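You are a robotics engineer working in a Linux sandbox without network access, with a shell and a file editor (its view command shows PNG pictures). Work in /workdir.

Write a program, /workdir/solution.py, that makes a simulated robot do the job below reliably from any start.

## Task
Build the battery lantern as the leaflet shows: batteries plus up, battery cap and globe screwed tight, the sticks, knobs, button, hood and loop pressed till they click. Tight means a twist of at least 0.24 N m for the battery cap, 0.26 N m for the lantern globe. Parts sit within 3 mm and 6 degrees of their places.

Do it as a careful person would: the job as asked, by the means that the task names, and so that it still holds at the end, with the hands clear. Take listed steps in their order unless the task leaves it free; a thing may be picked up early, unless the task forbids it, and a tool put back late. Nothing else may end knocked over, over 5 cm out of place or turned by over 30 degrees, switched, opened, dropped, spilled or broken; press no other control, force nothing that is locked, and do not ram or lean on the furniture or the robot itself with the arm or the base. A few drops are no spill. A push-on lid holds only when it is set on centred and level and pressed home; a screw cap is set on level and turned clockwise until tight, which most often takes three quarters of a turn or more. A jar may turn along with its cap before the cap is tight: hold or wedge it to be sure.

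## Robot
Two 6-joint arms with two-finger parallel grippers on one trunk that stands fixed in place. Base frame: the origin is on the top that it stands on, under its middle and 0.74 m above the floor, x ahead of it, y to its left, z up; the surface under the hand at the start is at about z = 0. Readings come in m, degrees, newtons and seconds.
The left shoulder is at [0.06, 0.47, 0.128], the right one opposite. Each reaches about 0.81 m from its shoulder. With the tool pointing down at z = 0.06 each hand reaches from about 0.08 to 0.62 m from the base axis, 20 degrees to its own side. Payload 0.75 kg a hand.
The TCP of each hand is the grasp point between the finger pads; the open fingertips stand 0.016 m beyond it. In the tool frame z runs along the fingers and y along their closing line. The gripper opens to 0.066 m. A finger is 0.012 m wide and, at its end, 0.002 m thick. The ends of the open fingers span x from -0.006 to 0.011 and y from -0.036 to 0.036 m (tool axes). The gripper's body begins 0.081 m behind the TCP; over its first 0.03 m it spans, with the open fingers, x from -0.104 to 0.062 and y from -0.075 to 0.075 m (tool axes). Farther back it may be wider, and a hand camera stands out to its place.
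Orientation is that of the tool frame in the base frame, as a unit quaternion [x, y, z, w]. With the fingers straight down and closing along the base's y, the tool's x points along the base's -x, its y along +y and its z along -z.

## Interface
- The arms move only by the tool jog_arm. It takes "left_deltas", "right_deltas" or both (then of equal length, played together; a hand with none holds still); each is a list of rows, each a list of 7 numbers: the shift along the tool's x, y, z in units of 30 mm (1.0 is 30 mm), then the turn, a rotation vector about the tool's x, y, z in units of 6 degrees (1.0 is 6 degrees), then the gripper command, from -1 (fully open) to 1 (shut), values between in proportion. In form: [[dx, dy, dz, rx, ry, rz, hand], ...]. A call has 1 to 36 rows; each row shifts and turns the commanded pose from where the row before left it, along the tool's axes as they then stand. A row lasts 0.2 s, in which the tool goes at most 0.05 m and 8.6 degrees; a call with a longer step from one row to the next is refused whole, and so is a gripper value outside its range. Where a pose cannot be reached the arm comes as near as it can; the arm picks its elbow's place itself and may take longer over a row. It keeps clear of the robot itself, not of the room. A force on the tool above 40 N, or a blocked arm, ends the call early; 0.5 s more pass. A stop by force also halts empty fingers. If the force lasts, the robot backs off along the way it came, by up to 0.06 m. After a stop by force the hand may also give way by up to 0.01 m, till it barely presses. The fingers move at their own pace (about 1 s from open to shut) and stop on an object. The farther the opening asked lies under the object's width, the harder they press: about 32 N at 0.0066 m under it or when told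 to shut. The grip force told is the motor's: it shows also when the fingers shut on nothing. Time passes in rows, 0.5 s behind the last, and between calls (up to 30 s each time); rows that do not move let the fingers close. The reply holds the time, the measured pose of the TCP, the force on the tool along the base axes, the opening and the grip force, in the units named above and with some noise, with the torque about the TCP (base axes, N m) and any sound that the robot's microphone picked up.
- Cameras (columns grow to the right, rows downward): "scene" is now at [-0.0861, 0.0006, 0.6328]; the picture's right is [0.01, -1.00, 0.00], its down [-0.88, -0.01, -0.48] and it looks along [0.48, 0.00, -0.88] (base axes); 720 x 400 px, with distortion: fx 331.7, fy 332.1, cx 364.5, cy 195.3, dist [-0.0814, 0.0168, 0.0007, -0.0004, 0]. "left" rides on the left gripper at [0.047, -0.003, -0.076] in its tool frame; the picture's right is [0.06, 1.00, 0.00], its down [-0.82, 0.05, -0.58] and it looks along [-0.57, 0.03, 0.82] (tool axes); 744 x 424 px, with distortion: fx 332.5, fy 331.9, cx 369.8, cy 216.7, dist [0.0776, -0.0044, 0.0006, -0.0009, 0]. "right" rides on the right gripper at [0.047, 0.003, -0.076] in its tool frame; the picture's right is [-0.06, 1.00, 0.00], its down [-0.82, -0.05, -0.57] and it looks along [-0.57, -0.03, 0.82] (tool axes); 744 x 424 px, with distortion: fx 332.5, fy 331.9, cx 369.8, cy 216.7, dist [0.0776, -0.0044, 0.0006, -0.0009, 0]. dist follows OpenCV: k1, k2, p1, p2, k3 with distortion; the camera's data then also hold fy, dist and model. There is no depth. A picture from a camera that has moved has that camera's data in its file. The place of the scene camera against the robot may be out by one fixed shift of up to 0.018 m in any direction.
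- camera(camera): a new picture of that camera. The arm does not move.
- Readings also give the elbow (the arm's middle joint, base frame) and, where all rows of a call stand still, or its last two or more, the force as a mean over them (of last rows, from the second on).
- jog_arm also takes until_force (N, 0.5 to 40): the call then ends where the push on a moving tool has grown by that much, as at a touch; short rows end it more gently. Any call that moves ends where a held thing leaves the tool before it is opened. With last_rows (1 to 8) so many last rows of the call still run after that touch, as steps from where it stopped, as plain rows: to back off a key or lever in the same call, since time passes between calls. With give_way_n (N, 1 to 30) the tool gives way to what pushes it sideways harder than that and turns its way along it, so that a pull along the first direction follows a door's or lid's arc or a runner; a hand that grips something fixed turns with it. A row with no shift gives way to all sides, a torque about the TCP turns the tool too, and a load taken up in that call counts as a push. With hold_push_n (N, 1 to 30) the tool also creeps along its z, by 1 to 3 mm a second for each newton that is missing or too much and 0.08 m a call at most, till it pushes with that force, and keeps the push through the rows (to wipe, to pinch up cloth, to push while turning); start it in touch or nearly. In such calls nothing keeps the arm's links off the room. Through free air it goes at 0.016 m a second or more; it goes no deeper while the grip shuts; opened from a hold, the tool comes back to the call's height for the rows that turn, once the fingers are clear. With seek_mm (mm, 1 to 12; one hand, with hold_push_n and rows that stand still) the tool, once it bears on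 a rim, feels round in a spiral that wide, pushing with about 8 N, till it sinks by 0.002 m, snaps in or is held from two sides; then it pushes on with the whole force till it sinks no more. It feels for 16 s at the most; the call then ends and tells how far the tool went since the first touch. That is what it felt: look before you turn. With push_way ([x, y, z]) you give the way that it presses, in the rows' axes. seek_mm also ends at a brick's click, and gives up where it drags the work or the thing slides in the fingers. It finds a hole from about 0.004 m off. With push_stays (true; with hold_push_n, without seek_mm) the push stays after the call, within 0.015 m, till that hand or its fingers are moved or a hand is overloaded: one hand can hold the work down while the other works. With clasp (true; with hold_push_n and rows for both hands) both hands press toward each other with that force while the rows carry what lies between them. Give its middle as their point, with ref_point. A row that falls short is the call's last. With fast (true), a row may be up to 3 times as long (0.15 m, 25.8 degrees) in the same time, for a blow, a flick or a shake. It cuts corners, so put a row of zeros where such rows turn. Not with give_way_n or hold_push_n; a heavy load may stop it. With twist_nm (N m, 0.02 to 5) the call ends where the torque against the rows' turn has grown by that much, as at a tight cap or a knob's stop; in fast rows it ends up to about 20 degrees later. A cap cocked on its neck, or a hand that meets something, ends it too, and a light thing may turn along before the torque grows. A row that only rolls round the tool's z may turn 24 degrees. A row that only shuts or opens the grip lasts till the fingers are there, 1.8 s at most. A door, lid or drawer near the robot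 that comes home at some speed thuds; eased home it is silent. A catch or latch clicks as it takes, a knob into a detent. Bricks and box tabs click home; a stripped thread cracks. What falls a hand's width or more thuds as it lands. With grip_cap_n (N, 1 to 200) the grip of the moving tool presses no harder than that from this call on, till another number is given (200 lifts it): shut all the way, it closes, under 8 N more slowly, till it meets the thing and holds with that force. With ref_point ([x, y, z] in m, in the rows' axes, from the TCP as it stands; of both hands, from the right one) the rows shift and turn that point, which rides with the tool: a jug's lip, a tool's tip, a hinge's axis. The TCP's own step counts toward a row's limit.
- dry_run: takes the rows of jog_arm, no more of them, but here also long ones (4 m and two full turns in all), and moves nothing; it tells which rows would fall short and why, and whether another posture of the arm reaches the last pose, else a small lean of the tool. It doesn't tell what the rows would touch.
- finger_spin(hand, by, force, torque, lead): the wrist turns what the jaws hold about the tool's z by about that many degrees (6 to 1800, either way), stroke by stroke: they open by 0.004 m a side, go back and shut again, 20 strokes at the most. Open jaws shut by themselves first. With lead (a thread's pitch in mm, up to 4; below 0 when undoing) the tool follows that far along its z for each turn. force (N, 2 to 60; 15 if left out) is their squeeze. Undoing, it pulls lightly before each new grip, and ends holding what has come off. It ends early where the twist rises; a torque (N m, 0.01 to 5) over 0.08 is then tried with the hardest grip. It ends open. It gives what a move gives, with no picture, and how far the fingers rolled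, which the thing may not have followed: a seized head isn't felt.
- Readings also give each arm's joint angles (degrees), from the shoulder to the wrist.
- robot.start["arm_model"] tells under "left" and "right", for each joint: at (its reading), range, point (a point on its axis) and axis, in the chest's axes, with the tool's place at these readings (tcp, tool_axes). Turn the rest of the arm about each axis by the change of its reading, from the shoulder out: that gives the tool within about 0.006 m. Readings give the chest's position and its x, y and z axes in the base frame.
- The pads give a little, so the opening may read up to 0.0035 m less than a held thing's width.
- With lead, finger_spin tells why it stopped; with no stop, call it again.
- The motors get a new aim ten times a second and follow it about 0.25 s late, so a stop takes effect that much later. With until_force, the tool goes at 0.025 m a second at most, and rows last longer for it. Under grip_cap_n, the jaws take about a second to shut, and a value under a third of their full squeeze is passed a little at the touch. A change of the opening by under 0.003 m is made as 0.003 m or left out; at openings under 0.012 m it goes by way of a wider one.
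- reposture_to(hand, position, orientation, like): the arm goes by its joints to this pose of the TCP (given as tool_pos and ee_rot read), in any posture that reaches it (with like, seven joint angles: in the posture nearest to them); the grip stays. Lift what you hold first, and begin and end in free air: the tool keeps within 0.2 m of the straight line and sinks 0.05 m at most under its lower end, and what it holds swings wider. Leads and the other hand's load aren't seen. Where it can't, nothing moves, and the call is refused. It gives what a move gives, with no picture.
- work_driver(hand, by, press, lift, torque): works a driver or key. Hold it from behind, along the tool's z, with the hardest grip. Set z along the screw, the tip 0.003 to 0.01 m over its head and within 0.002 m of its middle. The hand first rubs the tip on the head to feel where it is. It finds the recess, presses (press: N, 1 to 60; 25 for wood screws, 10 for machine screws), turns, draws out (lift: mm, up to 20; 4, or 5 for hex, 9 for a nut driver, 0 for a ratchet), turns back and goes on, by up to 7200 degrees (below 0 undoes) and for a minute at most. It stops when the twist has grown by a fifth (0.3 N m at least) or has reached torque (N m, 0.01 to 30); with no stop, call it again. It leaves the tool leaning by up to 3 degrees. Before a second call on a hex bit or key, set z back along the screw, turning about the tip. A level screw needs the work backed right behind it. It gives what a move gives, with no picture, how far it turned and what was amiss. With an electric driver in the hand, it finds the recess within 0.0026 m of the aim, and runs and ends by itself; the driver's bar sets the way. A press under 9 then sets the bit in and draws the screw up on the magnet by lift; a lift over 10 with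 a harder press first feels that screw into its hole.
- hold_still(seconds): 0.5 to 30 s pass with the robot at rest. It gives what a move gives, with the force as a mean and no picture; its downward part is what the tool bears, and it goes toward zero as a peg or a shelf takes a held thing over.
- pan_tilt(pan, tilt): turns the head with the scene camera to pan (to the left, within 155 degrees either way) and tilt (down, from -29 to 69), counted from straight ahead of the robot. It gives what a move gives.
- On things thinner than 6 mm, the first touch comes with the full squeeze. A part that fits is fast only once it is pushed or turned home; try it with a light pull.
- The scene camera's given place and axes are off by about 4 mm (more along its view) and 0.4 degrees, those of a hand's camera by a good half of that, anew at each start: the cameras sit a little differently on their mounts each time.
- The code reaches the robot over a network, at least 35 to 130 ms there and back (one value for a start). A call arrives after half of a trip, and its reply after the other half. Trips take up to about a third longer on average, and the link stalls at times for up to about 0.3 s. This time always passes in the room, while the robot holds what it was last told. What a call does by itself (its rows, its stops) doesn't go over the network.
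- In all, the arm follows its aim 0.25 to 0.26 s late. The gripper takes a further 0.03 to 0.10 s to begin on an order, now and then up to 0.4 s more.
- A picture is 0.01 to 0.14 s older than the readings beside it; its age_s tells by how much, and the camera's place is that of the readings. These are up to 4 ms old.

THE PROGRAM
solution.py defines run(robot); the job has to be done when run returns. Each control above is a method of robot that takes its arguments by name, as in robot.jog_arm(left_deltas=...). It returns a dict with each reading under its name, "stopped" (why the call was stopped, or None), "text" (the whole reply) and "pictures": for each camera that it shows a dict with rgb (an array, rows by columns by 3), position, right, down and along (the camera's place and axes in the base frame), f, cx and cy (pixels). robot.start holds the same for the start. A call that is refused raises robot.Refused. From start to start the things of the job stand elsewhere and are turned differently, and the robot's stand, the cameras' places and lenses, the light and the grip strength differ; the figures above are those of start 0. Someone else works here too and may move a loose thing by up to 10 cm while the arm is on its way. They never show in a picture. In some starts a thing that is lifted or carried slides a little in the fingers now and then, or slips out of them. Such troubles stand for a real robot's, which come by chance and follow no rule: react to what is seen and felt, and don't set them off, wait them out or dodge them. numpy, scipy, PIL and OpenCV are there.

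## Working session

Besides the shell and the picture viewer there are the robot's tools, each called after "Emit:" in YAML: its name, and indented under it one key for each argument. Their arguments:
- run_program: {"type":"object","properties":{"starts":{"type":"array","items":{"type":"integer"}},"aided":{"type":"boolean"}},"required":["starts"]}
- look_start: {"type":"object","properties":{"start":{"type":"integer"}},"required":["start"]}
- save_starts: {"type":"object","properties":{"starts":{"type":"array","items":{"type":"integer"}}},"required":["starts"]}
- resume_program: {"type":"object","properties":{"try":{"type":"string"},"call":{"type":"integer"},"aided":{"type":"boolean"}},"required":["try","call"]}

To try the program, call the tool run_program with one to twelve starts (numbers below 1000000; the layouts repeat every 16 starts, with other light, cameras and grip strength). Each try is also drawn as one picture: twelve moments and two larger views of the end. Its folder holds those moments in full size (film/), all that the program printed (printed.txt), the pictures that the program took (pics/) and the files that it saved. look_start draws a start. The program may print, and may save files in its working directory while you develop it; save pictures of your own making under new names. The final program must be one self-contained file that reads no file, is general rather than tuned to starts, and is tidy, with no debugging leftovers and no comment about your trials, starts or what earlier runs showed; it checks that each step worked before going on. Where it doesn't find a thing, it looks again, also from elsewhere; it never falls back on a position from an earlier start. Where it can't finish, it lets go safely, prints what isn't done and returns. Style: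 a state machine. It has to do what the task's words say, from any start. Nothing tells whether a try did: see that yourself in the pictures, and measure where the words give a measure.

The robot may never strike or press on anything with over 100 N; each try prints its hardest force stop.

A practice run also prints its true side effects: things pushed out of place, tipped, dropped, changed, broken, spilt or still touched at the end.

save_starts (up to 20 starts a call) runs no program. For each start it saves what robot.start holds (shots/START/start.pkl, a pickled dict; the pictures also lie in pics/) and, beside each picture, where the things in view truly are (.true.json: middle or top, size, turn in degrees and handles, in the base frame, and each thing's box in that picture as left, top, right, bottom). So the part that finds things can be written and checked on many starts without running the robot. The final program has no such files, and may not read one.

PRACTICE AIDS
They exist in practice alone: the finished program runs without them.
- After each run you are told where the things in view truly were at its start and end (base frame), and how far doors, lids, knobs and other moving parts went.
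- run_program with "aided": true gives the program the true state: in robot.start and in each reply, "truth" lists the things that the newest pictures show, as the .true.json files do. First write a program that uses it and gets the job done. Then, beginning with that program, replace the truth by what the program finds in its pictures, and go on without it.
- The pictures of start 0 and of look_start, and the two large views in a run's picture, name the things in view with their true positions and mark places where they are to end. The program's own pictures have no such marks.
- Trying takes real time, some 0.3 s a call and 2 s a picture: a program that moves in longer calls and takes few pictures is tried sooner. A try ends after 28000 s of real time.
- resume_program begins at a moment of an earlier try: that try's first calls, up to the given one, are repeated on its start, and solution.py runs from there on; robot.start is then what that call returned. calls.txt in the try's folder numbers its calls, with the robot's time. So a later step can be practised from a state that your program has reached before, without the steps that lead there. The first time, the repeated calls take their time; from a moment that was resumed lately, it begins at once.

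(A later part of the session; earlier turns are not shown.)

Emit:
run_program:
  starts: [90,99,100,101,102,103,104,105,106,107,109,112]
  aided: true

```text
start 90: the program ran to its end; ended at 1445 s after 902 calls; force stops 0; side effects: none; picture: runs/054_start90/film.png
truly, at the start (base frame, m): battery middle [0.305, 0.268, 0.025], turned 59.0 degrees; battery middle [0.452, 0.312, 0.025], turned -142.0 degrees; battery middle [0.314, 0.099, 0.025], turned 112.0 degrees; seal ring middle [0.333, -0.279, 0.004], turned 21.0 degrees; reflector cap middle [0.418, -0.177, 0.01], turned 34.0 degrees; battery cap middle [0.11, 0.024, 0.023], turned 130.0 degrees; led stick middle [0.407, 0.268, 0.044], turned -90.0 degrees; led stick middle [0.407, 0.22, 0.044], turned -90.0 degrees; led stick middle [0.407, 0.172, 0.044], turned -90.0 degrees; lantern globe middle [0.297, -0.163, 0.028], turned 139.0 degrees; lantern hood middle [0.143, -0.231, 0.019], turned 11.0 degrees; carry loop middle [0.341, 0.047, 0.008], turned 69.0 degrees; black knob middle [0.45, 0.19, 0.008], turned -66.0 degrees; red button middle [0.232, 0.126, 0.008], turned -123.0 degrees; white knob middle [0.463, 0.068, 0.008], turned 8.0 degrees; lantern foot middle [0.315, -0.03, 0.03], turned -90.0 degrees
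truly, at the end (base frame, m): seal ring middle [0.331, -0.03, 0.079], turned 31.0 degrees; reflector cap middle [0.332, -0.028, 0.151], turned -10.0 degrees; battery cap middle [0.331, -0.03, 0.069], turned 80.0 degrees; led stick middle [0.336, -0.042, 0.116], turned -136.0 degrees; led stick middle [0.319, -0.027, 0.116], turned -79.0 degrees; lantern globe middle [0.331, -0.03, 0.127], turned 173.0 degrees; lantern hood middle [0.331, -0.03, 0.184], turned 2.0 degrees; carry loop middle [0.331, -0.03, 0.215], turned 90.0 degrees; black knob middle [0.276, -0.001, 0.028], turned 75.0 degrees; red button middle [0.275, -0.029, 0.028], turned -154.0 degrees; white knob middle [0.275, -0.057, 0.028], turned -23.0 degrees; led driver middle [0.265, -0.725, 0.009], turned -78.0 degrees; insert leaflet middle [0.564, 0.77, 0.133], turned -90.0 degrees; brown kit box left side middle [0.253, -0.859, 0.002], turned to -0.0 degrees (shut 90.0, open 0.0); brown kit box left back ear middle [0.338, -0.86, 0.002], turned to 0.0 degrees (shut 90.0, open 0.0); brown kit box left front ear middle [0.166, -0.86, 0.002], turned to -0.0 degrees (shut 90.0, open 0.0)
truly, parts that move: brown kit box left side turns from 90 (shut) to 0 (open) degrees: -0 at the start, -0 to -0 on the way, -0 at the end; brown kit box left back ear turns from 90 (shut) to 0 (open) degrees: 0 at the start, 0 to 0 on the way, 0 at the end; brown kit box left lid wing turns from 90 (shut) to 0 (open) degrees: 0 at the start, 0 to 0 on the way, 0 at the end; brown kit box left front ear turns from 90 (shut) to 0 (open) degrees: -0 at the start, -0 to -0 on the way, -0 at the end
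The lantern is built.

start 99: the program ran to its end; ended at 1179 s after 671 calls; force stops 0; side effects: none; picture: runs/054_start99/film.png
truly, at the start (base frame, m): battery middle [0.211, -0.121, 0.025], turned 112.0 degrees; battery middle [0.203, 0.161, 0.025], turned -57.0 degrees; battery middle [0.18, 0.126, 0.025], turned -45.0 degrees; seal ring middle [0.157, -0.268, 0.004], turned 179.0 degrees; reflector cap middle [0.333, -0.32, 0.01], turned -92.0 degrees; battery cap middle [0.279, 0.113, 0.023], turned -100.0 degrees; led stick middle [0.407, 0.268, 0.044], turned -90.0 degrees; led stick middle [0.407, 0.22, 0.044], turned -90.0 degrees; led stick middle [0.407, 0.172, 0.044], turned -90.0 degrees; lantern globe middle [0.129, 0.01, 0.028], turned 143.0 degrees; lantern hood middle [0.186, -0.362, 0.019], turned -26.0 degrees; carry loop middle [0.457, 0.081, 0.006], turned -43.0 degrees; black knob middle [0.198, 0.262, 0.008], turned 126.0 degrees; red button middle [0.394, -0.179, 0.008], turned -95.0 degrees; white knob middle [0.537, 0.236, 0.008], turned -122.0 degrees; lantern foot middle [0.315, -0.03, 0.03], turned -90.0 degrees
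truly, at the end (base frame, m): seal ring middle [0.331, -0.029, 0.079], turned 163.0 degrees; reflector cap middle [0.333, -0.32, 0.01], turned -92.0 degrees; battery cap middle [0.331, -0.029, 0.069], turned -101.0 degrees; led stick middle [0.693, 0.248, 0.006], turned -174.0 degrees; led stick middle [0.327, -0.018, 0.116], turned -108.0 degrees; led stick middle [0.345, -0.029, 0.117], turned -107.0 degrees; lantern globe middle [0.129, 0.01, 0.028], turned 143.0 degrees; lantern hood middle [0.186, -0.362, 0.019], turned -26.0 degrees; carry loop middle [0.457, 0.081, 0.006], turned -43.0 degrees; black knob middle [0.275, -0.001, 0.028], turned 135.0 degrees; red button middle [0.275, -0.029, 0.028], turned -45.0 degrees; white knob middle [0.275, -0.057, 0.028], turned -139.0 degrees; led driver middle [0.265, -0.725, 0.009], turned -78.0 degrees; lantern leaflet middle [0.621, -0.023, 0.133], turned -88.0 degrees; wire loop middle [0.341, 0.481, 0.024], turned -90.0 degrees; wire loop middle [0.341, 0.524, 0.024], turned -90.0 degrees
truly, parts that move: brown kit box left side turns from 90 (shut) to 0 (open) degrees: -0 at the start, -0 to -0 on the way, -0 at the end; brown kit box left back ear turns from 90 (shut) to 0 (open) degrees: 0 at the start, 0 to 0 on the way, 0 at the end
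Setback in aim: stopped in row 12 (left hand): the held thing left the tool; the commanded pose is now the measured one
Setback in aim: stopped in row 7 (left hand): the held thing left the tool; the commanded pose is now the measured one
Setback in plan: no way to take the led stick
Setback in plan: no way to take the led stick
Setback in plan: no way to take the led stick
Setback in review: stopped in row 14 (left hand): the held thing left the tool; the commanded pose is now the measured one
Setback in plan: no way to take the led stick

start 100: the program ran to its end; ended at 1229 s after 785 calls; force stops 0; side effects: none; picture: runs/054_start100/film.png
truly, at the start (base frame, m): battery middle [0.425, 0.004, 0.025], turned 154.0 degrees; battery middle [0.214, 0.175, 0.025], turned 141.0 degrees; battery middle [0.107, 0.301, 0.025], turned -54.0 degrees; seal ring middle [0.167, -0.038, 0.004], turned -1.0 degrees; reflector cap middle [0.087, -0.092, 0.01], turned -16.0 degrees; battery cap middle [0.471, -0.248, 0.023], turned 72.0 degrees; led stick middle [0.407, 0.368, 0.044], turned -90.0 degrees; led stick middle [0.407, 0.32, 0.044], turned -90.0 degrees; led stick middle [0.407, 0.272, 0.044], turned -90.0 degrees; lantern globe middle [0.33, -0.24, 0.028], turned -153.0 degrees; lantern hood middle [0.091, -0.31, 0.019], turned -141.0 degrees; carry loop middle [0.503, 0.296, 0.006], turned 135.0 degrees; black knob middle [0.263, 0.235, 0.008], turned 108.0 degrees; red button middle [0.444, 0.18, 0.008], turned 175.0 degrees; white knob middle [0.429, 0.114, 0.008], turned 143.0 degrees; lantern foot middle [0.315, 0.07, 0.03], turned -90.0 degrees
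truly, at the end (base frame, m): seal ring middle [0.331, 0.07, 0.079], turned 14.0 degrees; reflector cap middle [0.331, 0.069, 0.151], turned 94.0 degrees; battery cap middle [0.331, 0.07, 0.069], turned 91.0 degrees; led stick middle [0.319, 0.07, 0.116], turned -74.0 degrees; led stick middle [0.337, 0.081, 0.116], turned -153.0 degrees; led stick middle [0.337, 0.059, 0.116], turned -112.0 degrees; lantern globe middle [0.331, 0.07, 0.127], turned -168.0 degrees; lantern hood middle [0.331, 0.07, 0.184], turned -125.0 degrees; carry loop middle [0.331, 0.07, 0.215], turned 90.0 degrees; black knob middle [0.276, 0.099, 0.028], turned 106.0 degrees; red button middle [0.275, 0.071, 0.028], turned -137.0 degrees; white knob middle [0.274, 0.043, 0.028], turned 130.0 degrees; wire loop middle [0.289, 0.579, 0.024], turned -90.0 degrees; wire loop middle [0.341, 0.581, 0.024], turned -90.0 degrees; wire loop middle [0.289, 0.626, 0.024], turned -90.0 degrees; wire loop middle [0.341, 0.624, 0.024], turned -90.0 degrees
truly, parts that move: brown kit box left back ear turns from 90 (shut) to 0 (open) degrees: 0 at the start, 0 to 0 on the way, 0 at the end; brown kit box left side turns from 90 (shut) to 0 (open) degrees: -0 at the start, -0 to -0 on the way, -0 at the end
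The lantern is built.

start 101: the program ran to its end; ended at 1353 s after 829 calls; force stops 0; side effects: none; picture: runs/054_start101/film.png
truly, at the start (base frame, m): battery middle [0.415, 0.051, 0.025], turned 173.0 degrees; battery middle [0.48, 0.325, 0.025], turned 12.0 degrees; battery middle [0.416, 0.285, 0.007], turned -90.0 degrees; seal ring middle [0.262, -0.261, 0.004], turned 144.0 degrees; reflector cap middle [0.111, -0.337, 0.01], turned 63.0 degrees; battery cap middle [0.104, -0.02, 0.023], turned 133.0 degrees; led stick middle [0.357, 0.318, 0.044], turned -90.0 degrees; led stick middle [0.357, 0.27, 0.044], turned -90.0 degrees; led stick middle [0.357, 0.222, 0.044], turned -90.0 degrees; lantern globe middle [0.342, -0.124, 0.028], turned 67.0 degrees; lantern hood middle [0.107, -0.118, 0.019], turned 93.0 degrees; carry loop middle [0.223, 0.358, 0.006], turned -4.0 degrees; black knob middle [0.249, 0.27, 0.008], turned -12.0 degrees; red button middle [0.142, 0.081, 0.008], turned 125.0 degrees; white knob middle [0.144, 0.287, 0.008], turned 96.0 degrees; lantern foot middle [0.265, 0.02, 0.03], turned -90.0 degrees
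truly, at the end (base frame, m): seal ring middle [0.281, 0.021, 0.079], turned -147.0 degrees; reflector cap middle [0.281, 0.019, 0.151], turned -82.0 degrees; battery cap middle [0.281, 0.021, 0.069], turned 127.0 degrees; led stick middle [0.279, 0.033, 0.116], turned -146.0 degrees; led stick middle [0.271, 0.013, 0.116], turned -58.0 degrees; lantern globe middle [0.281, 0.021, 0.127], turned -131.0 degrees; lantern hood middle [0.281, 0.021, 0.184], turned 124.0 degrees; carry loop middle [0.281, 0.021, 0.215], turned 90.0 degrees; black knob middle [0.225, 0.049, 0.028], turned -11.0 degrees; red button middle [0.225, 0.021, 0.028], turned 116.0 degrees; white knob middle [0.225, -0.007, 0.028], turned 107.0 degrees; wire loop middle [0.291, 0.531, 0.024], turned -90.0 degrees; wire loop middle [0.291, 0.574, 0.024], turned -90.0 degrees; wire loop middle [0.239, 0.576, 0.024], turned -90.0 degrees; wire loop middle [0.291, 0.621, 0.024], turned -90.0 degrees; wire loop middle [0.239, 0.621, 0.024], turned -90.0 degrees
truly, parts that move: brown kit box left back ear turns from 90 (shut) to 0 (open) degrees: 0 at the start, 0 to 0 on the way, 0 at the end; brown kit box left lid wing turns from 90 (shut) to 0 (open) degrees: 0 at the start, 0 to 0 on the way, 0 at the end; brown kit box left side turns from 90 (shut) to 0 (open) degrees: -0 at the start, -0 to -0 on the way, -0 at the end
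Setback in put_down: stopped in row 9 (left hand): the held thing left the tool; the commanded pose is now the measured one
Setback in aim: stopped in row 8 (right hand): the held thing left the tool; the commanded pose is now the measured one
The lantern is built.

start 102: the program ran to its end; ended at 1411 s after 831 calls; force stops 0; side effects: none; picture: runs/054_start102/film.png
truly, at the start (base frame, m): battery middle [0.114, 0.017, 0.025], turned 125.0 degrees; battery middle [0.278, 0.043, 0.025], turned 4.0 degrees; battery middle [0.45, -0.005, 0.025], turned 128.0 degrees; seal ring middle [0.192, -0.185, 0.004], turned -62.0 degrees; reflector cap middle [0.351, -0.436, 0.01], turned -102.0 degrees; battery cap middle [0.331, -0.273, 0.023], turned 177.0 degrees; led stick middle [0.407, 0.168, 0.044], turned -90.0 degrees; led stick middle [0.407, 0.12, 0.044], turned -90.0 degrees; led stick middle [0.407, 0.072, 0.044], turned -90.0 degrees; lantern globe middle [0.383, -0.542, 0.028], turned 177.0 degrees; lantern hood middle [0.245, -0.494, 0.019], turned -28.0 degrees; carry loop middle [0.166, 0.208, 0.006], turned -89.0 degrees; black knob middle [0.206, 0.253, 0.008], turned -74.0 degrees; red button middle [0.239, -0.003, 0.008], turned -84.0 degrees; white knob middle [0.14, -0.063, 0.008], turned 57.0 degrees; lantern foot middle [0.315, -0.13, 0.03], turned -90.0 degrees
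truly, at the end (base frame, m): seal ring middle [0.331, -0.13, 0.079], turned -92.0 degrees; reflector cap middle [0.33, -0.13, 0.151], turned -73.0 degrees; battery cap middle [0.331, -0.13, 0.069], turned -164.0 degrees; led stick middle [0.339, -0.121, 0.116], turned -6.0 degrees; led stick middle [0.334, -0.142, 0.116], turned 21.0 degrees; led stick middle [0.319, -0.127, 0.116], turned 70.0 degrees; lantern globe middle [0.331, -0.13, 0.127], turned 30.0 degrees; lantern hood middle [0.331, -0.13, 0.184], turned 33.0 degrees; carry loop middle [0.331, -0.13, 0.215], turned 89.0 degrees; black knob middle [0.275, -0.101, 0.028], turned 45.0 degrees; red button middle [0.275, -0.129, 0.028], turned -64.0 degrees; white knob middle [0.274, -0.157, 0.028], turned 37.0 degrees; insert leaflet middle [0.564, 0.67, 0.133], turned -90.0 degrees; led driver middle [0.265, -0.825, 0.009], turned -78.0 degrees; lantern foot middle [0.315, -0.13, 0.03], turned -91.0 degrees
truly, parts that move: brown kit box left back ear turns from 90 (shut) to 0 (open) degrees: 0 at the start, 0 to 0 on the way, 0 at the end
Setback in review: stopped in row 11 (right hand): the held thing left the tool; the commanded pose is now the measured one
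Setback in plan: no way to take the battery
The lantern is built.

start 103: the program ran to its end; ended at 1233 s after 787 calls; force stops 0; side effects: none; picture: runs/054_start103/film.png
truly, at the start (base frame, m): battery middle [0.266, 0.138, 0.025], turned -102.0 degrees; battery middle [0.352, 0.244, 0.035], turned 170.0 degrees; battery middle [0.111, 0.326, 0.025], turned -148.0 degrees; seal ring middle [0.172, -0.343, 0.004], turned 39.0 degrees; reflector cap middle [0.279, -0.266, 0.01], turned 47.0 degrees; battery cap middle [0.157, -0.07, 0.023], turned -116.0 degrees; led stick middle [0.407, 0.268, 0.044], turned -90.0 degrees; led stick middle [0.407, 0.22, 0.044], turned -90.0 degrees; led stick middle [0.407, 0.172, 0.044], turned -90.0 degrees; lantern globe middle [0.433, -0.116, 0.028], turned -138.0 degrees; lantern hood middle [0.433, -0.273, 0.019], turned -95.0 degrees; carry loop middle [0.192, 0.051, 0.006], turned -70.0 degrees; black knob middle [0.255, 0.051, 0.008], turned -100.0 degrees; red button middle [0.461, -0.015, 0.008], turned 76.0 degrees; white knob middle [0.127, 0.021, 0.008], turned -123.0 degrees; lantern foot middle [0.315, -0.03, 0.03], turned -90.0 degrees
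truly, at the end (base frame, m): seal ring middle [0.331, -0.031, 0.079], turned 31.0 degrees; reflector cap middle [0.33, -0.029, 0.151], turned 13.0 degrees; battery cap middle [0.331, -0.03, 0.069], turned -127.0 degrees; led stick middle [0.32, -0.035, 0.116], turned -97.0 degrees; led stick middle [0.341, -0.038, 0.116], turned -128.0 degrees; led stick middle [0.333, -0.018, 0.116], turned -112.0 degrees; lantern globe middle [0.331, -0.03, 0.127], turned 173.0 degrees; lantern hood middle [0.331, -0.03, 0.184], turned -65.0 degrees; carry loop middle [0.331, -0.03, 0.215], turned -90.0 degrees; black knob middle [0.276, -0.001, 0.028], turned -71.0 degrees; red button middle [0.275, -0.029, 0.028], turned 85.0 degrees; white knob middle [0.275, -0.057, 0.028], turned -143.0 degrees; led driver middle [0.265, -0.725, 0.009], turned -78.0 degrees; insert leaflet middle [0.564, 0.77, 0.133], turned -90.0 degrees; brown kit box left side middle [0.253, -0.859, 0.002], turned to -0.0 degrees (shut 90.0, open 0.0); brown kit box left back ear middle [0.338, -0.86, 0.002], turned to 0.0 degrees (shut 90.0, open 0.0)
truly, parts that move: brown kit box left side turns from 90 (shut) to 0 (open) degrees: -0 at the start, -0 to -0 on the way, -0 at the end; brown kit box left back ear turns from 90 (shut) to 0 (open) degrees: 0 at the start, 0 to 0 on the way, 0 at the end
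The lantern is built.

start 104: the program ran to its end; ended at 1387 s after 857 calls; force stops 0; side effects: none; picture: runs/054_start104/film.png
truly, at the start (base frame, m): battery middle [0.254, 0.237, 0.025], turned -97.0 degrees; battery middle [0.159, 0.209, 0.025], turned 98.0 degrees; battery middle [0.385, 0.115, 0.025], turned 136.0 degrees; seal ring middle [0.215, -0.119, 0.004], turned -20.0 degrees; reflector cap middle [0.118, -0.202, 0.01], turned 97.0 degrees; battery cap middle [0.099, -0.032, 0.023], turned 11.0 degrees; led stick middle [0.357, 0.318, 0.044], turned -90.0 degrees; led stick middle [0.357, 0.27, 0.044], turned -90.0 degrees; led stick middle [0.357, 0.222, 0.044], turned -90.0 degrees; lantern globe middle [0.108, 0.112, 0.028], turned -40.0 degrees; lantern hood middle [0.368, -0.199, 0.019], turned 52.0 degrees; carry loop middle [0.293, 0.14, 0.006], turned -157.0 degrees; black knob middle [0.161, 0.275, 0.008], turned 44.0 degrees; red button middle [0.239, 0.104, 0.008], turned 64.0 degrees; white knob middle [0.17, 0.381, 0.008], turned 47.0 degrees; led driver middle [0.215, -0.675, 0.009], turned -78.0 degrees
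truly, at the end (base frame, m): seal ring middle [0.28, 0.021, 0.079], turned 7.0 degrees; reflector cap middle [0.28, 0.021, 0.151], turned 87.0 degrees; battery cap middle [0.28, 0.021, 0.069], turned 14.0 degrees; led stick middle [0.271, 0.012, 0.116], turned -55.0 degrees; lantern globe middle [0.28, 0.021, 0.127], turned 167.0 degrees; lantern hood middle [0.28, 0.021, 0.184], turned 72.0 degrees; carry loop middle [0.28, 0.021, 0.215], turned 90.0 degrees; black knob middle [0.224, 0.049, 0.028], turned 56.0 degrees; red button middle [0.224, 0.021, 0.028], turned 43.0 degrees; white knob middle [0.224, -0.007, 0.028], turned 46.0 degrees; led driver middle [0.215, -0.675, 0.009], turned -78.0 degrees; brown kit box left back ear middle [0.289, -0.81, 0.002], turned to 0.0 degrees (shut 90.0, open 0.0); brown kit box left side middle [0.203, -0.809, 0.002], turned to -0.0 degrees (shut 90.0, open 0.0); brown kit box left lid wing middle [0.372, -0.82, 0.002], turned to 0.0 degrees (shut 90.0, open 0.0); insert leaflet middle [0.514, 0.82, 0.133], turned -90.0 degrees; brown kit box left front ear middle [0.116, -0.809, 0.002], turned to -0.0 degrees (shut 90.0, open 0.0)
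truly, parts that move: brown kit box left back ear turns from 90 (shut) to 0 (open) degrees: 0 at the start, 0 to 0 on the way, 0 at the end; brown kit box left side turns from 90 (shut) to 0 (open) degrees: -0 at the start, -0 to -0 on the way, -0 at the end; brown kit box left lid wing turns from 90 (shut) to 0 (open) degrees: 0 at the start, 0 to 0 on the way, 0 at the end; brown kit box left front ear turns from 90 (shut) to 0 (open) degrees: -0 at the start, -0 to -0 on the way, -0 at the end
The lantern is built.

start 105: the program ran to its end; ended at 1454 s after 889 calls; force stops 0; side effects: none; picture: runs/054_start105/film.png
truly, at the start (base frame, m): battery middle [0.362, 0.103, 0.007], turned -90.0 degrees; battery middle [0.226, -0.056, 0.025], turned 70.0 degrees; battery middle [0.398, 0.138, 0.025], turned -82.0 degrees; seal ring middle [0.052, -0.201, 0.004], turned -58.0 degrees; reflector cap middle [0.236, -0.617, 0.01], turned -26.0 degrees; battery cap middle [0.164, -0.029, 0.023], turned -11.0 degrees; led stick middle [0.307, 0.118, 0.044], turned -90.0 degrees; led stick middle [0.307, 0.07, 0.044], turned -90.0 degrees; led stick middle [0.307, 0.022, 0.044], turned -90.0 degrees; lantern globe middle [0.246, -0.318, 0.028], turned 120.0 degrees; lantern hood middle [0.277, -0.463, 0.019], turned -71.0 degrees; carry loop middle [0.248, 0.217, 0.006], turned 58.0 degrees; black knob middle [0.341, -0.139, 0.008], turned -55.0 degrees; red button middle [0.348, -0.222, 0.008], turned 163.0 degrees; white knob middle [0.222, 0.112, 0.008], turned -180.0 degrees; insert leaflet middle [0.464, 0.62, 0.133], turned -90.0 degrees
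truly, at the end (base frame, m): seal ring middle [0.231, -0.18, 0.079], turned -103.0 degrees; reflector cap middle [0.229, -0.18, 0.151], turned 86.0 degrees; battery cap middle [0.231, -0.18, 0.069], turned -23.0 degrees; led stick middle [0.236, -0.169, 0.116], turned 52.0 degrees; led stick middle [0.218, -0.182, 0.116], turned -168.0 degrees; lantern globe middle [0.231, -0.18, 0.127], turned -174.0 degrees; lantern hood middle [0.231, -0.18, 0.184], turned -11.0 degrees; carry loop middle [0.231, -0.18, 0.215], turned -91.0 degrees; black knob middle [0.175, -0.151, 0.028], turned -46.0 degrees; red button middle [0.175, -0.179, 0.028], turned -158.0 degrees; white knob middle [0.174, -0.207, 0.028], turned 99.0 degrees; insert leaflet middle [0.464, 0.62, 0.133], turned -90.0 degrees; wire loop middle [0.189, 0.329, 0.024], turned -90.0 degrees; lantern foot middle [0.215, -0.18, 0.03], turned -91.0 degrees; lantern leaflet middle [0.523, -0.19, 0.133], turned -92.0 degrees; switch cap middle [0.163, 0.854, 0.011], turned -160.0 degrees
truly, parts that move: brown kit box left lid wing turns from 90 (shut) to 0 (open) degrees: 0 at the start, 0 to 0 on the way, 0 at the end
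Setback in aim: the carry loop cannot be set on in this grip
The lantern is built.

start 106: the program ran to its end; ended at 1699 s after 1050 calls; force stops 0; side effects: none; picture: runs/054_start106/film.png
truly, at the start (base frame, m): battery middle [0.305, 0.268, 0.025], turned 59.0 degrees; battery middle [0.452, 0.312, 0.025], turned -142.0 degrees; battery middle [0.314, 0.099, 0.025], turned 112.0 degrees; seal ring middle [0.333, -0.279, 0.004], turned 21.0 degrees; reflector cap middle [0.418, -0.177, 0.01], turned 34.0 degrees; battery cap middle [0.11, 0.024, 0.023], turned 130.0 degrees; led stick middle [0.407, 0.268, 0.044], turned -90.0 degrees; led stick middle [0.407, 0.22, 0.044], turned -90.0 degrees; led stick middle [0.407, 0.172, 0.044], turned -90.0 degrees; lantern globe middle [0.297, -0.163, 0.028], turned 139.0 degrees; lantern hood middle [0.143, -0.231, 0.019], turned 11.0 degrees; carry loop middle [0.341, 0.047, 0.008], turned 69.0 degrees; black knob middle [0.45, 0.19, 0.008], turned -66.0 degrees; red button middle [0.232, 0.126, 0.008], turned -123.0 degrees; white knob middle [0.463, 0.068, 0.008], turned 8.0 degrees; lantern foot middle [0.315, -0.03, 0.03], turned -90.0 degrees
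truly, at the end (base frame, m): seal ring middle [0.331, -0.03, 0.079], turned 30.0 degrees; reflector cap middle [0.331, -0.029, 0.151], turned 2.0 degrees; battery cap middle [0.331, -0.03, 0.069], turned 96.0 degrees; led stick middle [0.319, -0.031, 0.116], turned -116.0 degrees; led stick middle [0.336, -0.019, 0.116], turned -113.0 degrees; lantern globe middle [0.331, -0.03, 0.127], turned -3.0 degrees; lantern hood middle [0.331, -0.03, 0.184], turned 2.0 degrees; carry loop middle [0.331, -0.03, 0.215], turned 90.0 degrees; black knob middle [0.276, -0.001, 0.028], turned 74.0 degrees; red button middle [0.275, -0.029, 0.028], turned -154.0 degrees; white knob middle [0.275, -0.057, 0.028], turned -23.0 degrees; led driver middle [0.265, -0.725, 0.009], turned -78.0 degrees; insert leaflet middle [0.564, 0.77, 0.133], turned -90.0 degrees; brown kit box left side middle [0.253, -0.859, 0.002], turned to -0.0 degrees (shut 90.0, open 0.0); brown kit box left back ear middle [0.338, -0.86, 0.002], turned to 0.0 degrees (shut 90.0, open 0.0); brown kit box left front ear middle [0.166, -0.86, 0.002], turned to -0.0 degrees (shut 90.0, open 0.0)
truly, parts that move: brown kit box left side turns from 90 (shut) to 0 (open) degrees: -0 at the start, -0 to -0 on the way, -0 at the end; brown kit box left back ear turns from 90 (shut) to 0 (open) degrees: 0 at the start, 0 to 0 on the way, 0 at the end; brown kit box left front ear turns from 90 (shut) to 0 (open) degrees: -0 at the start, -0 to -0 on the way, -0 at the end
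Setback in examine: the seal ring is not in its seat
Setback in take: the fingers missed the seal ring
Setback in put_down: stopped in row 8 (right hand): the held thing left the tool; the commanded pose is now the measured one
The lantern is built.

start 107: the program ran to its end; ended at 349 s after 203 calls; force stops 0; side effects: lan knob1 is still touched; picture: runs/054_start107/film.png
truly, at the start (base frame, m): battery middle [0.31, 0.007, 0.025], turned -121.0 degrees; battery middle [0.41, 0.105, 0.025], turned 18.0 degrees; battery middle [0.303, 0.136, 0.035], turned -80.0 degrees; seal ring middle [0.141, -0.3, 0.004], turned 12.0 degrees; reflector cap middle [0.399, -0.079, 0.01], turned -110.0 degrees; battery cap middle [0.375, -0.357, 0.023], turned -12.0 degrees; led stick middle [0.357, 0.168, 0.044], turned -90.0 degrees; led stick middle [0.357, 0.12, 0.044], turned -90.0 degrees; led stick middle [0.357, 0.072, 0.044], turned -90.0 degrees; lantern globe middle [0.119, -0.018, 0.028], turned 11.0 degrees; lantern hood middle [0.265, -0.479, 0.019], turned 39.0 degrees; carry loop middle [0.231, 0.021, 0.006], turned 22.0 degrees; black knob middle [0.041, 0.192, 0.008], turned 176.0 degrees; red button middle [0.422, 0.192, 0.008], turned -72.0 degrees; white knob middle [0.31, 0.276, 0.008], turned -16.0 degrees; lantern foot middle [0.265, -0.13, 0.03], turned -90.0 degrees
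truly, at the end (base frame, m): battery middle [0.31, 0.007, 0.025], turned -121.0 degrees; battery middle [0.41, 0.105, 0.025], turned 18.0 degrees; battery middle [0.303, 0.136, 0.035], turned -80.0 degrees; seal ring middle [0.141, -0.3, 0.004], turned 12.0 degrees; reflector cap middle [0.399, -0.079, 0.01], turned -110.0 degrees; battery cap middle [0.375, -0.357, 0.023], turned -12.0 degrees; led stick middle [0.357, 0.168, 0.044], turned -90.0 degrees; led stick middle [0.357, 0.12, 0.044], turned -90.0 degrees; led stick middle [0.357, 0.072, 0.044], turned -90.0 degrees; lantern globe middle [0.119, -0.018, 0.028], turned 11.0 degrees; lantern hood middle [0.265, -0.479, 0.019], turned 39.0 degrees; carry loop middle [0.231, 0.021, 0.006], turned 22.0 degrees; black knob middle [0.152, -0.127, 0.04], turned -103.0 degrees; red button middle [0.422, 0.192, 0.008], turned -72.0 degrees; white knob middle [0.31, 0.276, 0.008], turned -16.0 degrees; lantern foot middle [0.265, -0.131, 0.03], turned -90.0 degrees
Setback in examine: the black knob is not in its seat
Setback in review: the black knob does not sit in the fingers as it should
Setback in approach: something is in the fingers' way
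Setback in approach: something is in the fingers' way
Setback in approach: something is in the fingers' way
Setback in approach: something is in the fingers' way
Setback in approach: something is in the fingers' way
Setback in review: the black knob does not sit in the fingers as it should

start 109: the program ran to its end; ended at 1124 s after 748 calls; force stops 0; side effects: none; picture: runs/054_start109/film.png
truly, at the start (base frame, m): battery middle [0.24, 0.466, 0.025], turned -51.0 degrees; battery middle [0.436, 0.148, 0.025], turned 43.0 degrees; battery middle [0.188, 0.165, 0.025], turned -89.0 degrees; seal ring middle [0.241, -0.145, 0.004], turned 85.0 degrees; reflector cap middle [0.161, -0.215, 0.01], turned 90.0 degrees; battery cap middle [0.349, 0.174, 0.023], turned 151.0 degrees; led stick middle [0.407, 0.368, 0.044], turned -90.0 degrees; led stick middle [0.407, 0.32, 0.044], turned -90.0 degrees; led stick middle [0.407, 0.272, 0.044], turned -90.0 degrees; lantern globe middle [0.149, -0.293, 0.028], turned 87.0 degrees; lantern hood middle [0.403, -0.145, 0.019], turned -113.0 degrees; carry loop middle [0.246, 0.3, 0.006], turned -42.0 degrees; black knob middle [0.139, 0.293, 0.008], turned 164.0 degrees; red button middle [0.29, 0.397, 0.008], turned 8.0 degrees; white knob middle [0.309, 0.24, 0.008], turned 78.0 degrees; lantern foot middle [0.315, 0.07, 0.03], turned -90.0 degrees
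truly, at the end (base frame, m): seal ring middle [0.32, 0.073, 0.089], turned 24.0 degrees; reflector cap middle [0.161, -0.215, 0.01], turned 90.0 degrees; battery cap middle [0.319, 0.072, 0.079], turned -66.0 degrees; led stick middle [0.407, 0.368, 0.044], turned -90.0 degrees; led stick middle [0.407, 0.32, 0.044], turned -90.0 degrees; led stick middle [0.407, 0.272, 0.044], turned -90.0 degrees; lantern globe middle [0.149, -0.293, 0.028], turned 87.0 degrees; lantern hood middle [0.403, -0.145, 0.019], turned -113.0 degrees; carry loop middle [0.246, 0.3, 0.006], turned -42.0 degrees; black knob middle [0.34, 0.013, 0.038], turned -50.0 degrees; red button middle [0.359, 0.033, 0.038], turned 73.0 degrees; white knob middle [0.379, 0.053, 0.038], turned -166.0 degrees; wire loop middle [0.289, 0.671, 0.024], turned -90.0 degrees; led driver middle [0.265, -0.625, 0.009], turned -78.0 degrees; brown kit box left front ear middle [0.166, -0.76, 0.002], turned to -0.0 degrees (shut 90.0, open 0.0); brown kit box left side middle [0.253, -0.759, 0.002], turned to -0.0 degrees (shut 90.0, open 0.0)
truly, parts that move: brown kit box left side turns from 90 (shut) to 0 (open) degrees: -0 at the start, -0 to -0 on the way, -0 at the end; brown kit box left back ear turns from 90 (shut) to 0 (open) degrees: 0 at the start, 0 to 0 on the way, 0 at the end; brown kit box left front ear turns from 90 (shut) to 0 (open) degrees: -0 at the start, -0 to -0 on the way, -0 at the end; brown kit box left lid wing turns from 90 (shut) to 0 (open) degrees: 0 at the start, 0 to 0 on the way, 0 at the end
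Setback in aim: stopped in row 5 (right hand): the held thing left the tool; the commanded pose is now the measured one
Setback in examine: the seal ring is not in its seat
Setback in examine: the seal ring is not in its seat
Setback in search: no seal ring is to be seen
Setback in examine: the seal ring is not in its seat
Setback in search: no seal ring is to be seen

start 112: the program ran to its end; ended at 1472 s after 969 calls; force stops 0; side effects: none; picture: runs/054_start112/film.png
truly, at the start (base frame, m): battery middle [0.265, 0.136, 0.025], turned -92.0 degrees; battery middle [0.117, 0.061, 0.025], turned 14.0 degrees; battery middle [0.287, 0.203, 0.025], turned -106.0 degrees; seal ring middle [0.407, -0.18, 0.004], turned -34.0 degrees; reflector cap middle [0.273, -0.155, 0.01], turned -167.0 degrees; battery cap middle [0.121, -0.089, 0.023], turned -106.0 degrees; led stick middle [0.407, 0.268, 0.044], turned -90.0 degrees; led stick middle [0.407, 0.22, 0.044], turned -90.0 degrees; led stick middle [0.407, 0.172, 0.044], turned -90.0 degrees; lantern globe middle [0.189, 0.02, 0.028], turned -8.0 degrees; lantern hood middle [0.33, -0.369, 0.019], turned 7.0 degrees; carry loop middle [0.087, 0.31, 0.006], turned 2.0 degrees; black knob middle [0.153, 0.135, 0.008], turned 168.0 degrees; red button middle [0.344, 0.369, 0.008], turned -72.0 degrees; white knob middle [0.334, 0.102, 0.008], turned 27.0 degrees; lantern foot middle [0.315, -0.03, 0.03], turned -90.0 degrees
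truly, at the end (base frame, m): seal ring middle [0.331, -0.03, 0.079], turned -39.0 degrees; reflector cap middle [0.33, -0.029, 0.151], turned -128.0 degrees; battery cap middle [0.331, -0.03, 0.069], turned -122.0 degrees; led stick middle [0.32, -0.036, 0.116], turned -93.0 degrees; led stick middle [0.332, -0.018, 0.116], turned -110.0 degrees; lantern globe middle [0.331, -0.03, 0.127], turned 62.0 degrees; lantern hood middle [0.331, -0.03, 0.184], turned 48.0 degrees; carry loop middle [0.331, -0.03, 0.215], turned 90.0 degrees; black knob middle [0.275, -0.001, 0.028], turned -173.0 degrees; red button middle [0.275, -0.029, 0.028], turned -143.0 degrees; white knob middle [0.275, -0.057, 0.028], turned 5.0 degrees; led driver middle [0.265, -0.725, 0.009], turned -78.0 degrees; insert leaflet middle [0.564, 0.77, 0.133], turned -90.0 degrees; brown kit box left back ear middle [0.339, -0.86, 0.002], turned to 0.0 degrees (shut 90.0, open 0.0); brown kit box left side middle [0.253, -0.859, 0.002], turned to -0.0 degrees (shut 90.0, open 0.0); brown kit box left front ear middle [0.166, -0.859, 0.002], turned to -0.0 degrees (shut 90.0, open 0.0)
truly, parts that move: brown kit box left back ear turns from 90 (shut) to 0 (open) degrees: 0 at the start, 0 to 0 on the way, 0 at the end; brown kit box left side turns from 90 (shut) to 0 (open) degrees: -0 at the start, -0 to -0 on the way, -0 at the end; brown kit box left front ear turns from 90 (shut) to 0 (open) degrees: -0 at the start, -0 to -0 on the way, -0 at the end
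Setback in examine: the seal ring is not in its seat
Setback in take: the fingers missed the seal ring
Setback in examine: the seal ring is not in its seat
The lantern is built.
```

```bash
cd /workdir; grep -h "UNDO\|REDO\|TEST" runs/054_start{90,100,101,102,109}/log.txt | cut -c1-330; for r in runs/054_*; do echo -n "${r: -11} "; awk '/ hook seal ring/{f=1} f&&/hooked/{h=$0} f&&/levelled/{l=$0} f&&/measured/{sub(/ *hooked/,"",h); sub(/ *levelled/,"",l); sub(/ *measured/,"",$0); print h,"|",l,"|",$0; exit}' $r/log.txt | tr -s ' '; done
```

```text
   UNDO battery cap -0:-0.04/79/-153 -1:-0.52/79/-152 -3:-0.50/81/-152 -5:-0.48/83/-152 -7:-0.51/85/-152 -9:-0.45/87/-152 -11:-0.39/90/-152 -13:-0.35/92/-152 -15:-0.32/94/-152 -18:-0.29/96/-152 -20:-0.29/98/-152 -21:-0.25/100/-152 -24:-0.23/102/-152
   REDO battery cap -23:0.09/101/-153 -21:0.15/99/-154 -19:0.19/97/-155 -17:0.26/95/-155 -15:0.27/94/-155 -13:0.31/92/-155 -11:0.37/90/-155 -9:0.37/88/-155 -7:0.42/86/-155 -6:0.49/84/-155
   UNDO lantern globe -0:-0.03/170/78 -1:-0.32/171/79 -3:-0.42/172/81 -5:-0.44/174/82 -7:-0.33/176/82 -10:-0.18/179/82 -12:-0.10/-179/82 -14:-0.09/-177/82 -16:-0.05/-175/82 -18:-0.05/-173/82 -20:-0.11/-171/82 -22:-0.10/-169/82 -23:-0.08/-167/82
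   REDO lantern globe -23:0.04/-168/82 -21:0.01/-170/81 -19:0.07/-172/81 -17:0.06/-174/81 -15:0.01/-176/81 -13:0.07/-178/81 -11:0.09/180/81 -9:0.16/178/81 -7:0.25/176/81 -5:0.30/174/80 -3:0.43/172/80
   UNDO battery cap -0:-0.01/85/-134 -1:-0.46/86/-134 -3:-0.47/88/-134 -5:-0.48/90/-134 -7:-0.48/92/-134 -9:-0.46/94/-134 -11:-0.40/96/-134 -13:-0.36/98/-134 -15:-0.35/100/-134 -17:-0.30/102/-134 -19:-0.29/104/-134 -21:-0.22/106/-134 -24:-0.17/109/-134
   REDO battery cap -23:0.09/108/-135 -21:0.19/106/-137 -19:0.21/104/-137 -17:0.26/102/-137 -15:0.28/100/-137 -14:0.32/98/-137 -12:0.38/97/-137 -10:0.42/95/-137 -8:0.42/93/-137 -6:0.47/91/-137
   UNDO lantern globe 0:0.01/-175/84 -1:-0.33/-174/85 -3:-0.45/-172/87 -5:-0.48/-171/88 -7:-0.44/-168/90 -9:-0.43/-167/92 -11:-0.40/-164/94 -13:-0.39/-162/96 -15:-0.34/-160/98 -17:-0.31/-158/100 -19:-0.27/-156/102 -21:-0.24/-154/103 -24:-0.22/-152/106
   REDO lantern globe -23:0.13/-152/105 -21:0.19/-154/103 -19:0.25/-156/101 -17:0.30/-158/99 -15:0.29/-160/98 -13:0.36/-162/96 -11:0.36/-164/94 -9:0.38/-166/92 -7:0.43/-168/90
   UNDO battery cap -1:0.01/127/117 -2:-0.46/128/117 -4:-0.50/130/117 -5:-0.52/132/117 -7:-0.47/134/117 -10:-0.44/136/117 -12:-0.38/138/117 -14:-0.36/140/117 -16:-0.32/142/117 -18:-0.32/144/117 -20:-0.25/146/117 -22:-0.20/148/117 -24:-0.18/150/117
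   REDO battery cap -23:0.04/149/116 -21:0.21/147/115 -19:0.25/145/115 -18:0.27/144/115 -16:0.29/142/115 -14:0.35/140/115 -12:0.34/138/115 -9:0.37/136/115 -8:0.40/134/115 -6:0.46/132/115
   UNDO lantern globe 0:0.04/-128/129 -1:-0.21/-126/129 -3:-0.13/-124/129 -6:-0.06/-122/129 -8:-0.10/-120/129 -10:-0.09/-118/129 -12:-0.06/-116/129 -14:-0.07/-114/129 -16:-0.04/-112/129 -17:-0.07/-110/129 -20:-0.08/-108/129 -21:-0.07/-106/129 -24:-0.08/-104/129
   REDO lantern globe -23:0.04/-105/128 -21:0.06/-107/127 -19:0.08/-109/127 -17:0.08/-111/127 -14:0.12/-113/127 -13:0.07/-115/126 -11:0.04/-117/127 -9:0.07/-119/126 -7:0.06/-121/126 -5:0.09/-123/126 -3:0.11/-125/126 -1:0.12/-127/126 1:0.18/-129/126 3:0.28/-130/126 5:0.44/-132/126
   UNDO battery cap -0:-0.07/-170/-63 -1:-0.38/-169/-62 -3:-0.52/-167/-62 -5:-0.50/-165/-62 -7:-0.48/-163/-62 -9:-0.43/-161/-62 -11:-0.39/-159/-62 -13:-0.37/-156/-62 -16:-0.30/-154/-62 -18:-0.29/-152/-62 -19:-0.24/-150/-62 -22:-0.22/-148/-62 -24:-0.18/-146/-62
   REDO battery cap -23:0.04/-147/-63 -21:0.15/-149/-64 -19:0.23/-151/-64 -17:0.21/-153/-64 -15:0.25/-154/-64 -13:0.30/-157/-64 -11:0.38/-158/-64 -9:0.36/-160/-64 -7:0.41/-162/-64 -6:0.49/-164/-64
   UNDO lantern globe 0:-0.02/23/-170 -0:-0.44/24/-169 -3:-0.47/26/-167 -5:-0.46/28/-165 -7:-0.47/31/-163 -9:-0.42/32/-161 -11:-0.40/34/-160 -13:-0.42/37/-157 -15:-0.34/39/-155 -17:-0.31/41/-154 -19:-0.27/43/-152 -21:-0.24/45/-150 -23:-0.19/47/-148
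   REDO lantern globe -23:0.05/46/-149 -21:0.19/45/-150 -19:0.22/42/-152 -17:0.27/41/-154 -15:0.31/38/-156 -13:0.30/37/-158 -11:0.38/35/-159 -9:0.38/33/-161 -7:0.41/31/-163 -5:0.46/29/-165
   UNDO battery cap -0:-0.04/152/-62 -1:-0.45/152/-61 -3:-0.45/154/-61 -5:-0.51/156/-61 -7:-0.46/159/-61 -9:-0.45/161/-61 -11:-0.42/163/-61 -13:-0.42/165/-61 -15:-0.35/167/-61 -17:-0.35/169/-61 -19:-0.29/171/-61 -22:-0.26/173/-61 -24:-0.18/175/-61
   REDO battery cap -22:0.00/174/-62 -21:0.18/172/-64 -19:0.21/170/-64 -17:0.23/168/-64 -15:0.30/166/-64 -13:0.31/165/-64 -11:0.35/163/-64 -9:0.36/161/-64 -7:0.42/159/-64 -6:0.43/157/-64
54_start100  [ 1.4 0.8 9.3 -0.1 -0.3 -0.1] [-1.9 -0.7 1.9] | [-1.1 0.7 11.5 -2. 3.3 -0.2] [ 1.1 0.2 -2.5] | 0.78 115 [ 0.1 0.5 0.5 -0.6 -0.3 -0.2]
54_start101  [-1.2 -1.2 9.3 -0.5 0.4 0.2] [2.2 3.9 4.7] | [-0.5 -0.6 11. 2.5 -2.5 0. ] [1.2 4. 2.4] | 0.86 116 [-0.1 -0.1 1.1 0. 0.3 -0. ]
54_start102  [-0.9 0.5 9.8 0.4 0.2 -0.1] [ 0.2 -1.2 4.9] | [-0.1 -1. 12.4 -2.3 -2.9 0.2] [ 0.2 1.4 -0.6] | 0.79 115 [-0.8 0.1 0.8 -0.2 0.7 -0. ]
54_start103  [-0.9 1.1 9.6 0.2 -0.1 0.2] [ 2.4 -0.7 1.8] | [-0.4 0.7 10.7 -1.8 -3.6 0.4] [0.6 0.9 0.6] | 0.82 114 [-0.3 -0.6 0.9 -0.1 0. -0. ]
54_start104  [-1.5 -0.1 10. -0.1 0.3 -0.1] [1.9 1.7 0.9] | [-0.5 0.7 10.8 1.5 -3.2 -0. ] [-0.1 1.9 2.9] | 0.79 102 [-0.3 -0.2 0.7 0.5 0.3 0.1]
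54_start105  [-0.3 1.1 9.2 0.1 0.1 -0. ] [ 0.7 -1.1 4.5] | [ 1. 0.5 11.9 -1.8 -3.6 0.4] [-0.7 -0.9 1.4] | 0.83 118 [-0.6 -0.3 0.7 0. 0.1 0. ]
54_start106  [-0.2 1.8 12.5 0.4 0. -0. ] [ 0.3 -1.8 2.7] | [ 0.7 1.1 15. -1.7 -3.4 0.2] [-0.3 -1.4 -0.4] | 0.82 147 [-0.1 -0.2 9.8 9. 14.3 -3.5]
54_start107 54_start109  [ 1. -0.8 8.8 -0.2 -0.3 0.3] [1. 3.1 5.4] | [0.2 0.5 9.9 2.8 1.6 0.5] [0.2 0. 2.2] | 0.69 123 [-0.1 0.9 6.4 -0.6 -0.5 0.1]
54_start112  [-0.7 0.5 10.3 0.3 0. -0.1] [ 1.1 -0.7 2.3] | [ 0.7 -0.5 14. -1.4 -3.5 -0.1] [ 0.1 0.2 -0.9] | 0.89 143 [-0.1 -0.1 9.6 3.7 13.9 0.1]
054_start90  [-0.8 1.4 9.7 0.4 0. -0. ] [ 1.2 -1.8 3.8] | [-0.8 0.9 11.2 -1.6 -3.4 -0. ] [-0.2 -0.2 -0.2] | 0.8 111 [-0.1 -0.4 0.6 -0.2 0.3 -0. ]
054_start99  [-1.9 -0.3 9.2 0.2 0.1 0. ] [3. 0.4 1.4] | [-1.1 -1. 11.6 -1.4 -3.5 -0.2] [2.3 3.2 0.8] | 0.79 116 [-0.1 0.1 0.6 -0.4 0.8 -0. ]
```

```bash
cd /workdir && sed -n '/choose/,$p' runs/054_start107/log.txt | cut -c1-125 | head -150
```

```text
38 t=95 cpu=27 choose 
38 t=95 cpu=27 survey black knob
39 t=95 cpu=28 inspect black knob
   [pic 42 ]
   confirm 0.96 75 1.0
   mark 0.0138 24 0.84
42 t=100 cpu=29 plan black knob
   plan left pitch -10.0 open 0.0331 at [0.05 0.19 0.01] False None None
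43 t=100 cpu=29 approach black knob
   [pic 45 ]
   hover 0.93 74 [-0.  -0.2 -0.6 -0.  -0.1  0. ] [ 46.86 186.97  -0.29]
   mark 0.0703 24 0.88
      v [-0.7 -1.1 10.5] [-0.3  0.   0.1]
      v [ 1.3 -1.   1. ] [-0.4 -1.1 -0.8]
      v [0.7 0.3 0.4] [-0.1 -0.1 -0.2]
   at grasp [ 0.7 -0.6  0.1 -0.1 -0.1  0.3] [ 0.19 -0.09  0.48  1.48 -0.27 -1.11]
49 t=107 cpu=29 take black knob
   width 0.0179
51 t=110 cpu=29 review black knob
   [pic 52 ]
   held 0.87 52 [-0.3  0.   0.7 -0.2 -0.7 -0.2] 0.0179
52 t=110 cpu=29 aim black knob
   [pic 56 ]
   held 0.87 52 [ 0.   0.   0.2 -0.1 -0.4 -0. ] 0.0179
   seat 0.38 60 [ 0.4  3.2 -0.3  0.2  0.1 -0.1] [0.31 0.32 0.26]
56 t=116 cpu=30 insert black knob
   over seat [ 0.8  1.2 15.   0.2 -0.1 -0.1] [0.11 0.31 0.25 0.41 0.3  0.11]
      v [ 1.9 -2.   8.3] [ 0.1 -3.4 -0.1]
      v [0.3 0.4 5.6] [ 0.1 -0.4 -0.8]
      v [0.1 1.2 4.2] [ 0.   2.1 -0.4]
      v [ 0.8 -0.2  2.2] [-0.8 -1.3  0. ]
      v [-0.3 -0.2  0.6] [ 0.1 -0.7 -0.1]
      v [-0.5  0.3  5.7] [ 0.7  0.6 -0.5]
      v [ 0.1 -2.   5.2] [ 0.9  0.  -0.6]
      v [-0.9  0.   5.3] [-0.6  1.3 -0.2]
      v [-0.  -1.   5.3] [-1.2  2.2  1.2]
      v [ 0.6 -1.1  5.3] [-0.4  2.5  2.4]
   set on False [ 0.6 -1.1  5.3 -0.3 -0.2 -0.2] [-0.4  2.5  2.4]
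70 t=134 cpu=30 push black knob
   push 7 [ 0.2 -0.7  2.9 -0.1 -0.1 -0.1] [-0.5  0.5 10.1]
   push 12 [-1.   0.9 -2.2  0.4  0.2 -0.3] [ 0.5 -2.5 14.9]
   push 18 [-1.   0.9 -2.3  0.1  0.  -0.2] [-1.6  1.9 19.7]
   push 24 [-1.   0.9 -2.5  0.1  0.  -0.2] [ 0.4 -0.5 27.7]
   push 30 [-0.7  0.9 -3.4  0.1 -0.1 -0.1] [ 0.9 -2.9 29.9]
   push 35 [-0.8  1.  -3.8  0.   0.1 -0.2] [ 1.1 -2.7 30.3]
   eased 1.32 -3.92 [ 1.  -1.3  9.6]
77 t=144 cpu=30 release black knob
   rise short 10.36
80 t=149 cpu=30 presume black knob
80 t=149 cpu=30 examine black knob
   [pic 82 ]
   seat 0.49 234 [-2.9  2.8 -0.6  0.6  0.4 -0.2] [0.16 0.23 0.19]
   measured 0.79 75 [ 3.6 -2.7 -0.7 -0.9 -0.3  0.1]
   [pic 85 ]
   seat 0.51 255 [-2.7  1.8 -0.5  0.6  0.3 -0.1] [0.23 0.24 0.25]
   measured 0.92 75 [ 3.3 -2.1 -0.4 -0.8 -0.7 -0.1]
!! Setback in examine: the black knob is not in its seat
85 t=152 cpu=31 recover black knob
87 t=156 cpu=31 survey black knob
89 t=161 cpu=32 inspect black knob
   [pic 92 ]
   confirm 0.87 73 1.0
   other 0.87 73 1.0
   other 0.75 53 0.0422
   mark 0.0 24 0.95
92 t=167 cpu=37 plan black knob
   plan right pitch -0.0 open 0.0331 at [ 0.24 -0.1   0.02] False None None
93 t=167 cpu=38 approach black knob
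   [pic 95 ]
   hover 0.82 73 [ 3.2 -6.  -0.9  0.1 -0.1  5.7] [ 238.86 -102.31   16.  ]
   mark 0.0 24 0.92
      v [ 0.4 -1.3  8.3] [-0.9  0.1  0.7]
      v [-0.2  0.3  0.5] [ 0.7 -0.1  1.3]
   at grasp [ 0.2  1.2  2.5  0.3 -0.2  0.2] [ 0.21 -0.29 -0.16 -0.61 -0.07  0.39]
101 t=184 cpu=38 take black knob
   width 0.0172
103 t=188 cpu=38 review black knob
   [pic 104 ]
   held 0.15 46 [ 0.   0.   0.1 -0.  -0.6 -0. ] 0.0172
!! Setback in review: the black knob does not sit in the fingers as it should
104 t=188 cpu=39 recover black knob
105 t=190 cpu=39 put_down black knob
   laying 0 0 0.0505 1.0
      v [0.1 0.6 7. ] [-0.2  0.6  0.3]
      v [ 0.2 -1.4 -0.5] [-0.3 -0.2 -0.4]
      v [-0.1 -0.4  3.3] [-0.5  0.2  0.2]
      v [ 0.1 -0.4  1. ] [-0.3 -1.1 -0.2]
      v [ 0.  -0.1  0.3] [ 0.5  0.5 -0.9]
   put down [ 0.  -0.1 -1.2  0.   0.   0.1] [ 0.16 -0.12  0.01]
114 t=202 cpu=39 survey black knob
116 t=205 cpu=40 inspect black knob
   [pic 119 ]
   confirm 0.71 73 1.0
   other 0.92 74 1.0
   other 0.92 74 1.0
   mark 0.0 24 0.96
119 t=210 cpu=45 plan black knob
   plan right pitch 0.0 open 0.0331 at [ 0.16 -0.12  0.  ] False None None
120 t=210 cpu=46 approach black knob
   [pic 122 ]
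   hover 0.89 73 [ 0.8  1.5 -1.4  0.1  0.   0.2] [ 164.2  -120.35   -6.2 ]
   mark 0.0 24 0.92
      v [0.2 0.2 8.5] [0.9 0.2 0.6]
      v [-0.3  0.7  2.1] [-0.4 -0.7  0.7]
      v [-0.3  0.8  2.1] [-1.5 -2.   7.2]
!! Setback in approach: something is in the fingers' way
125 t=220 cpu=46 recover black knob
127 t=224 cpu=46 survey black knob
129 t=227 cpu=47 inspect black knob
   [pic 132 ]
   confirm 0.92 75 1.0
   other 0.93 74 1.0
   other 0.93 74 1.0
   mark 0.0 24 0.85
132 t=232 cpu=52 plan black knob
   plan right pitch 0.0 open 0.0331 at [ 0.16 -0.12  0.  ] False None None
133 t=232 cpu=52 approach black knob
   [pic 137 ]
   hover 0.83 74 [-0.5 -1.6 -0.7  0.   0.   0.5] [ 163.81 -119.98   -6.39]
   mark 0.0 24 0.93
      v [0.4 0.5 8.9] [ 1.2  0.8 -0.6]
      v [0.2 0.7 2.3] [-0.6 -1.8  3. ]
!! Setback in approach: something is in the fingers' way
139 t=244 cpu=53 recover black knob
141 t=247 cpu=53 survey black knob
143 t=250 cpu=54 inspect black knob
   [pic 146 ]
   confirm 0.92 73 1.0
   other 0.92 73 1.0
   other 0.92 73 1.0
   mark 0.0 24 0.96
146 t=255 cpu=58 plan black knob
   plan right pitch 0.0 open 0.0331 at [ 0.16 -0.12  0.  ] False None None
147 t=255 cpu=58 approach black knob
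   [pic 149 ]
   hover 0.85 73 [ 1.9 -1.2  0.   0.1  0.  -0.1] [ 164.85 -121.82   -6.31]
   mark 0.0 24 0.93
      v [0.6 0.2 7.6] [-0.1 -0.1 -0.8]
      v [0.4 0.7 2.2] [-0.1 -0.4  2.1]
      v [0.4 0.7 2.1] [-1.9 -3.   6. ]
!! Setback in approach: something is in the fingers' way
153 t=267 cpu=59 recover black knob
155 t=270 cpu=59 survey black knob
157 t=274 cpu=59 inspect black knob
   [pic 160 ]
   confirm 0.92 73 1.0
   other 0.92 73 1.0
   other 0.92 73 1.0
   mark 0.0065 24 0.96
160 t=279 cpu=64 plan black knob
```

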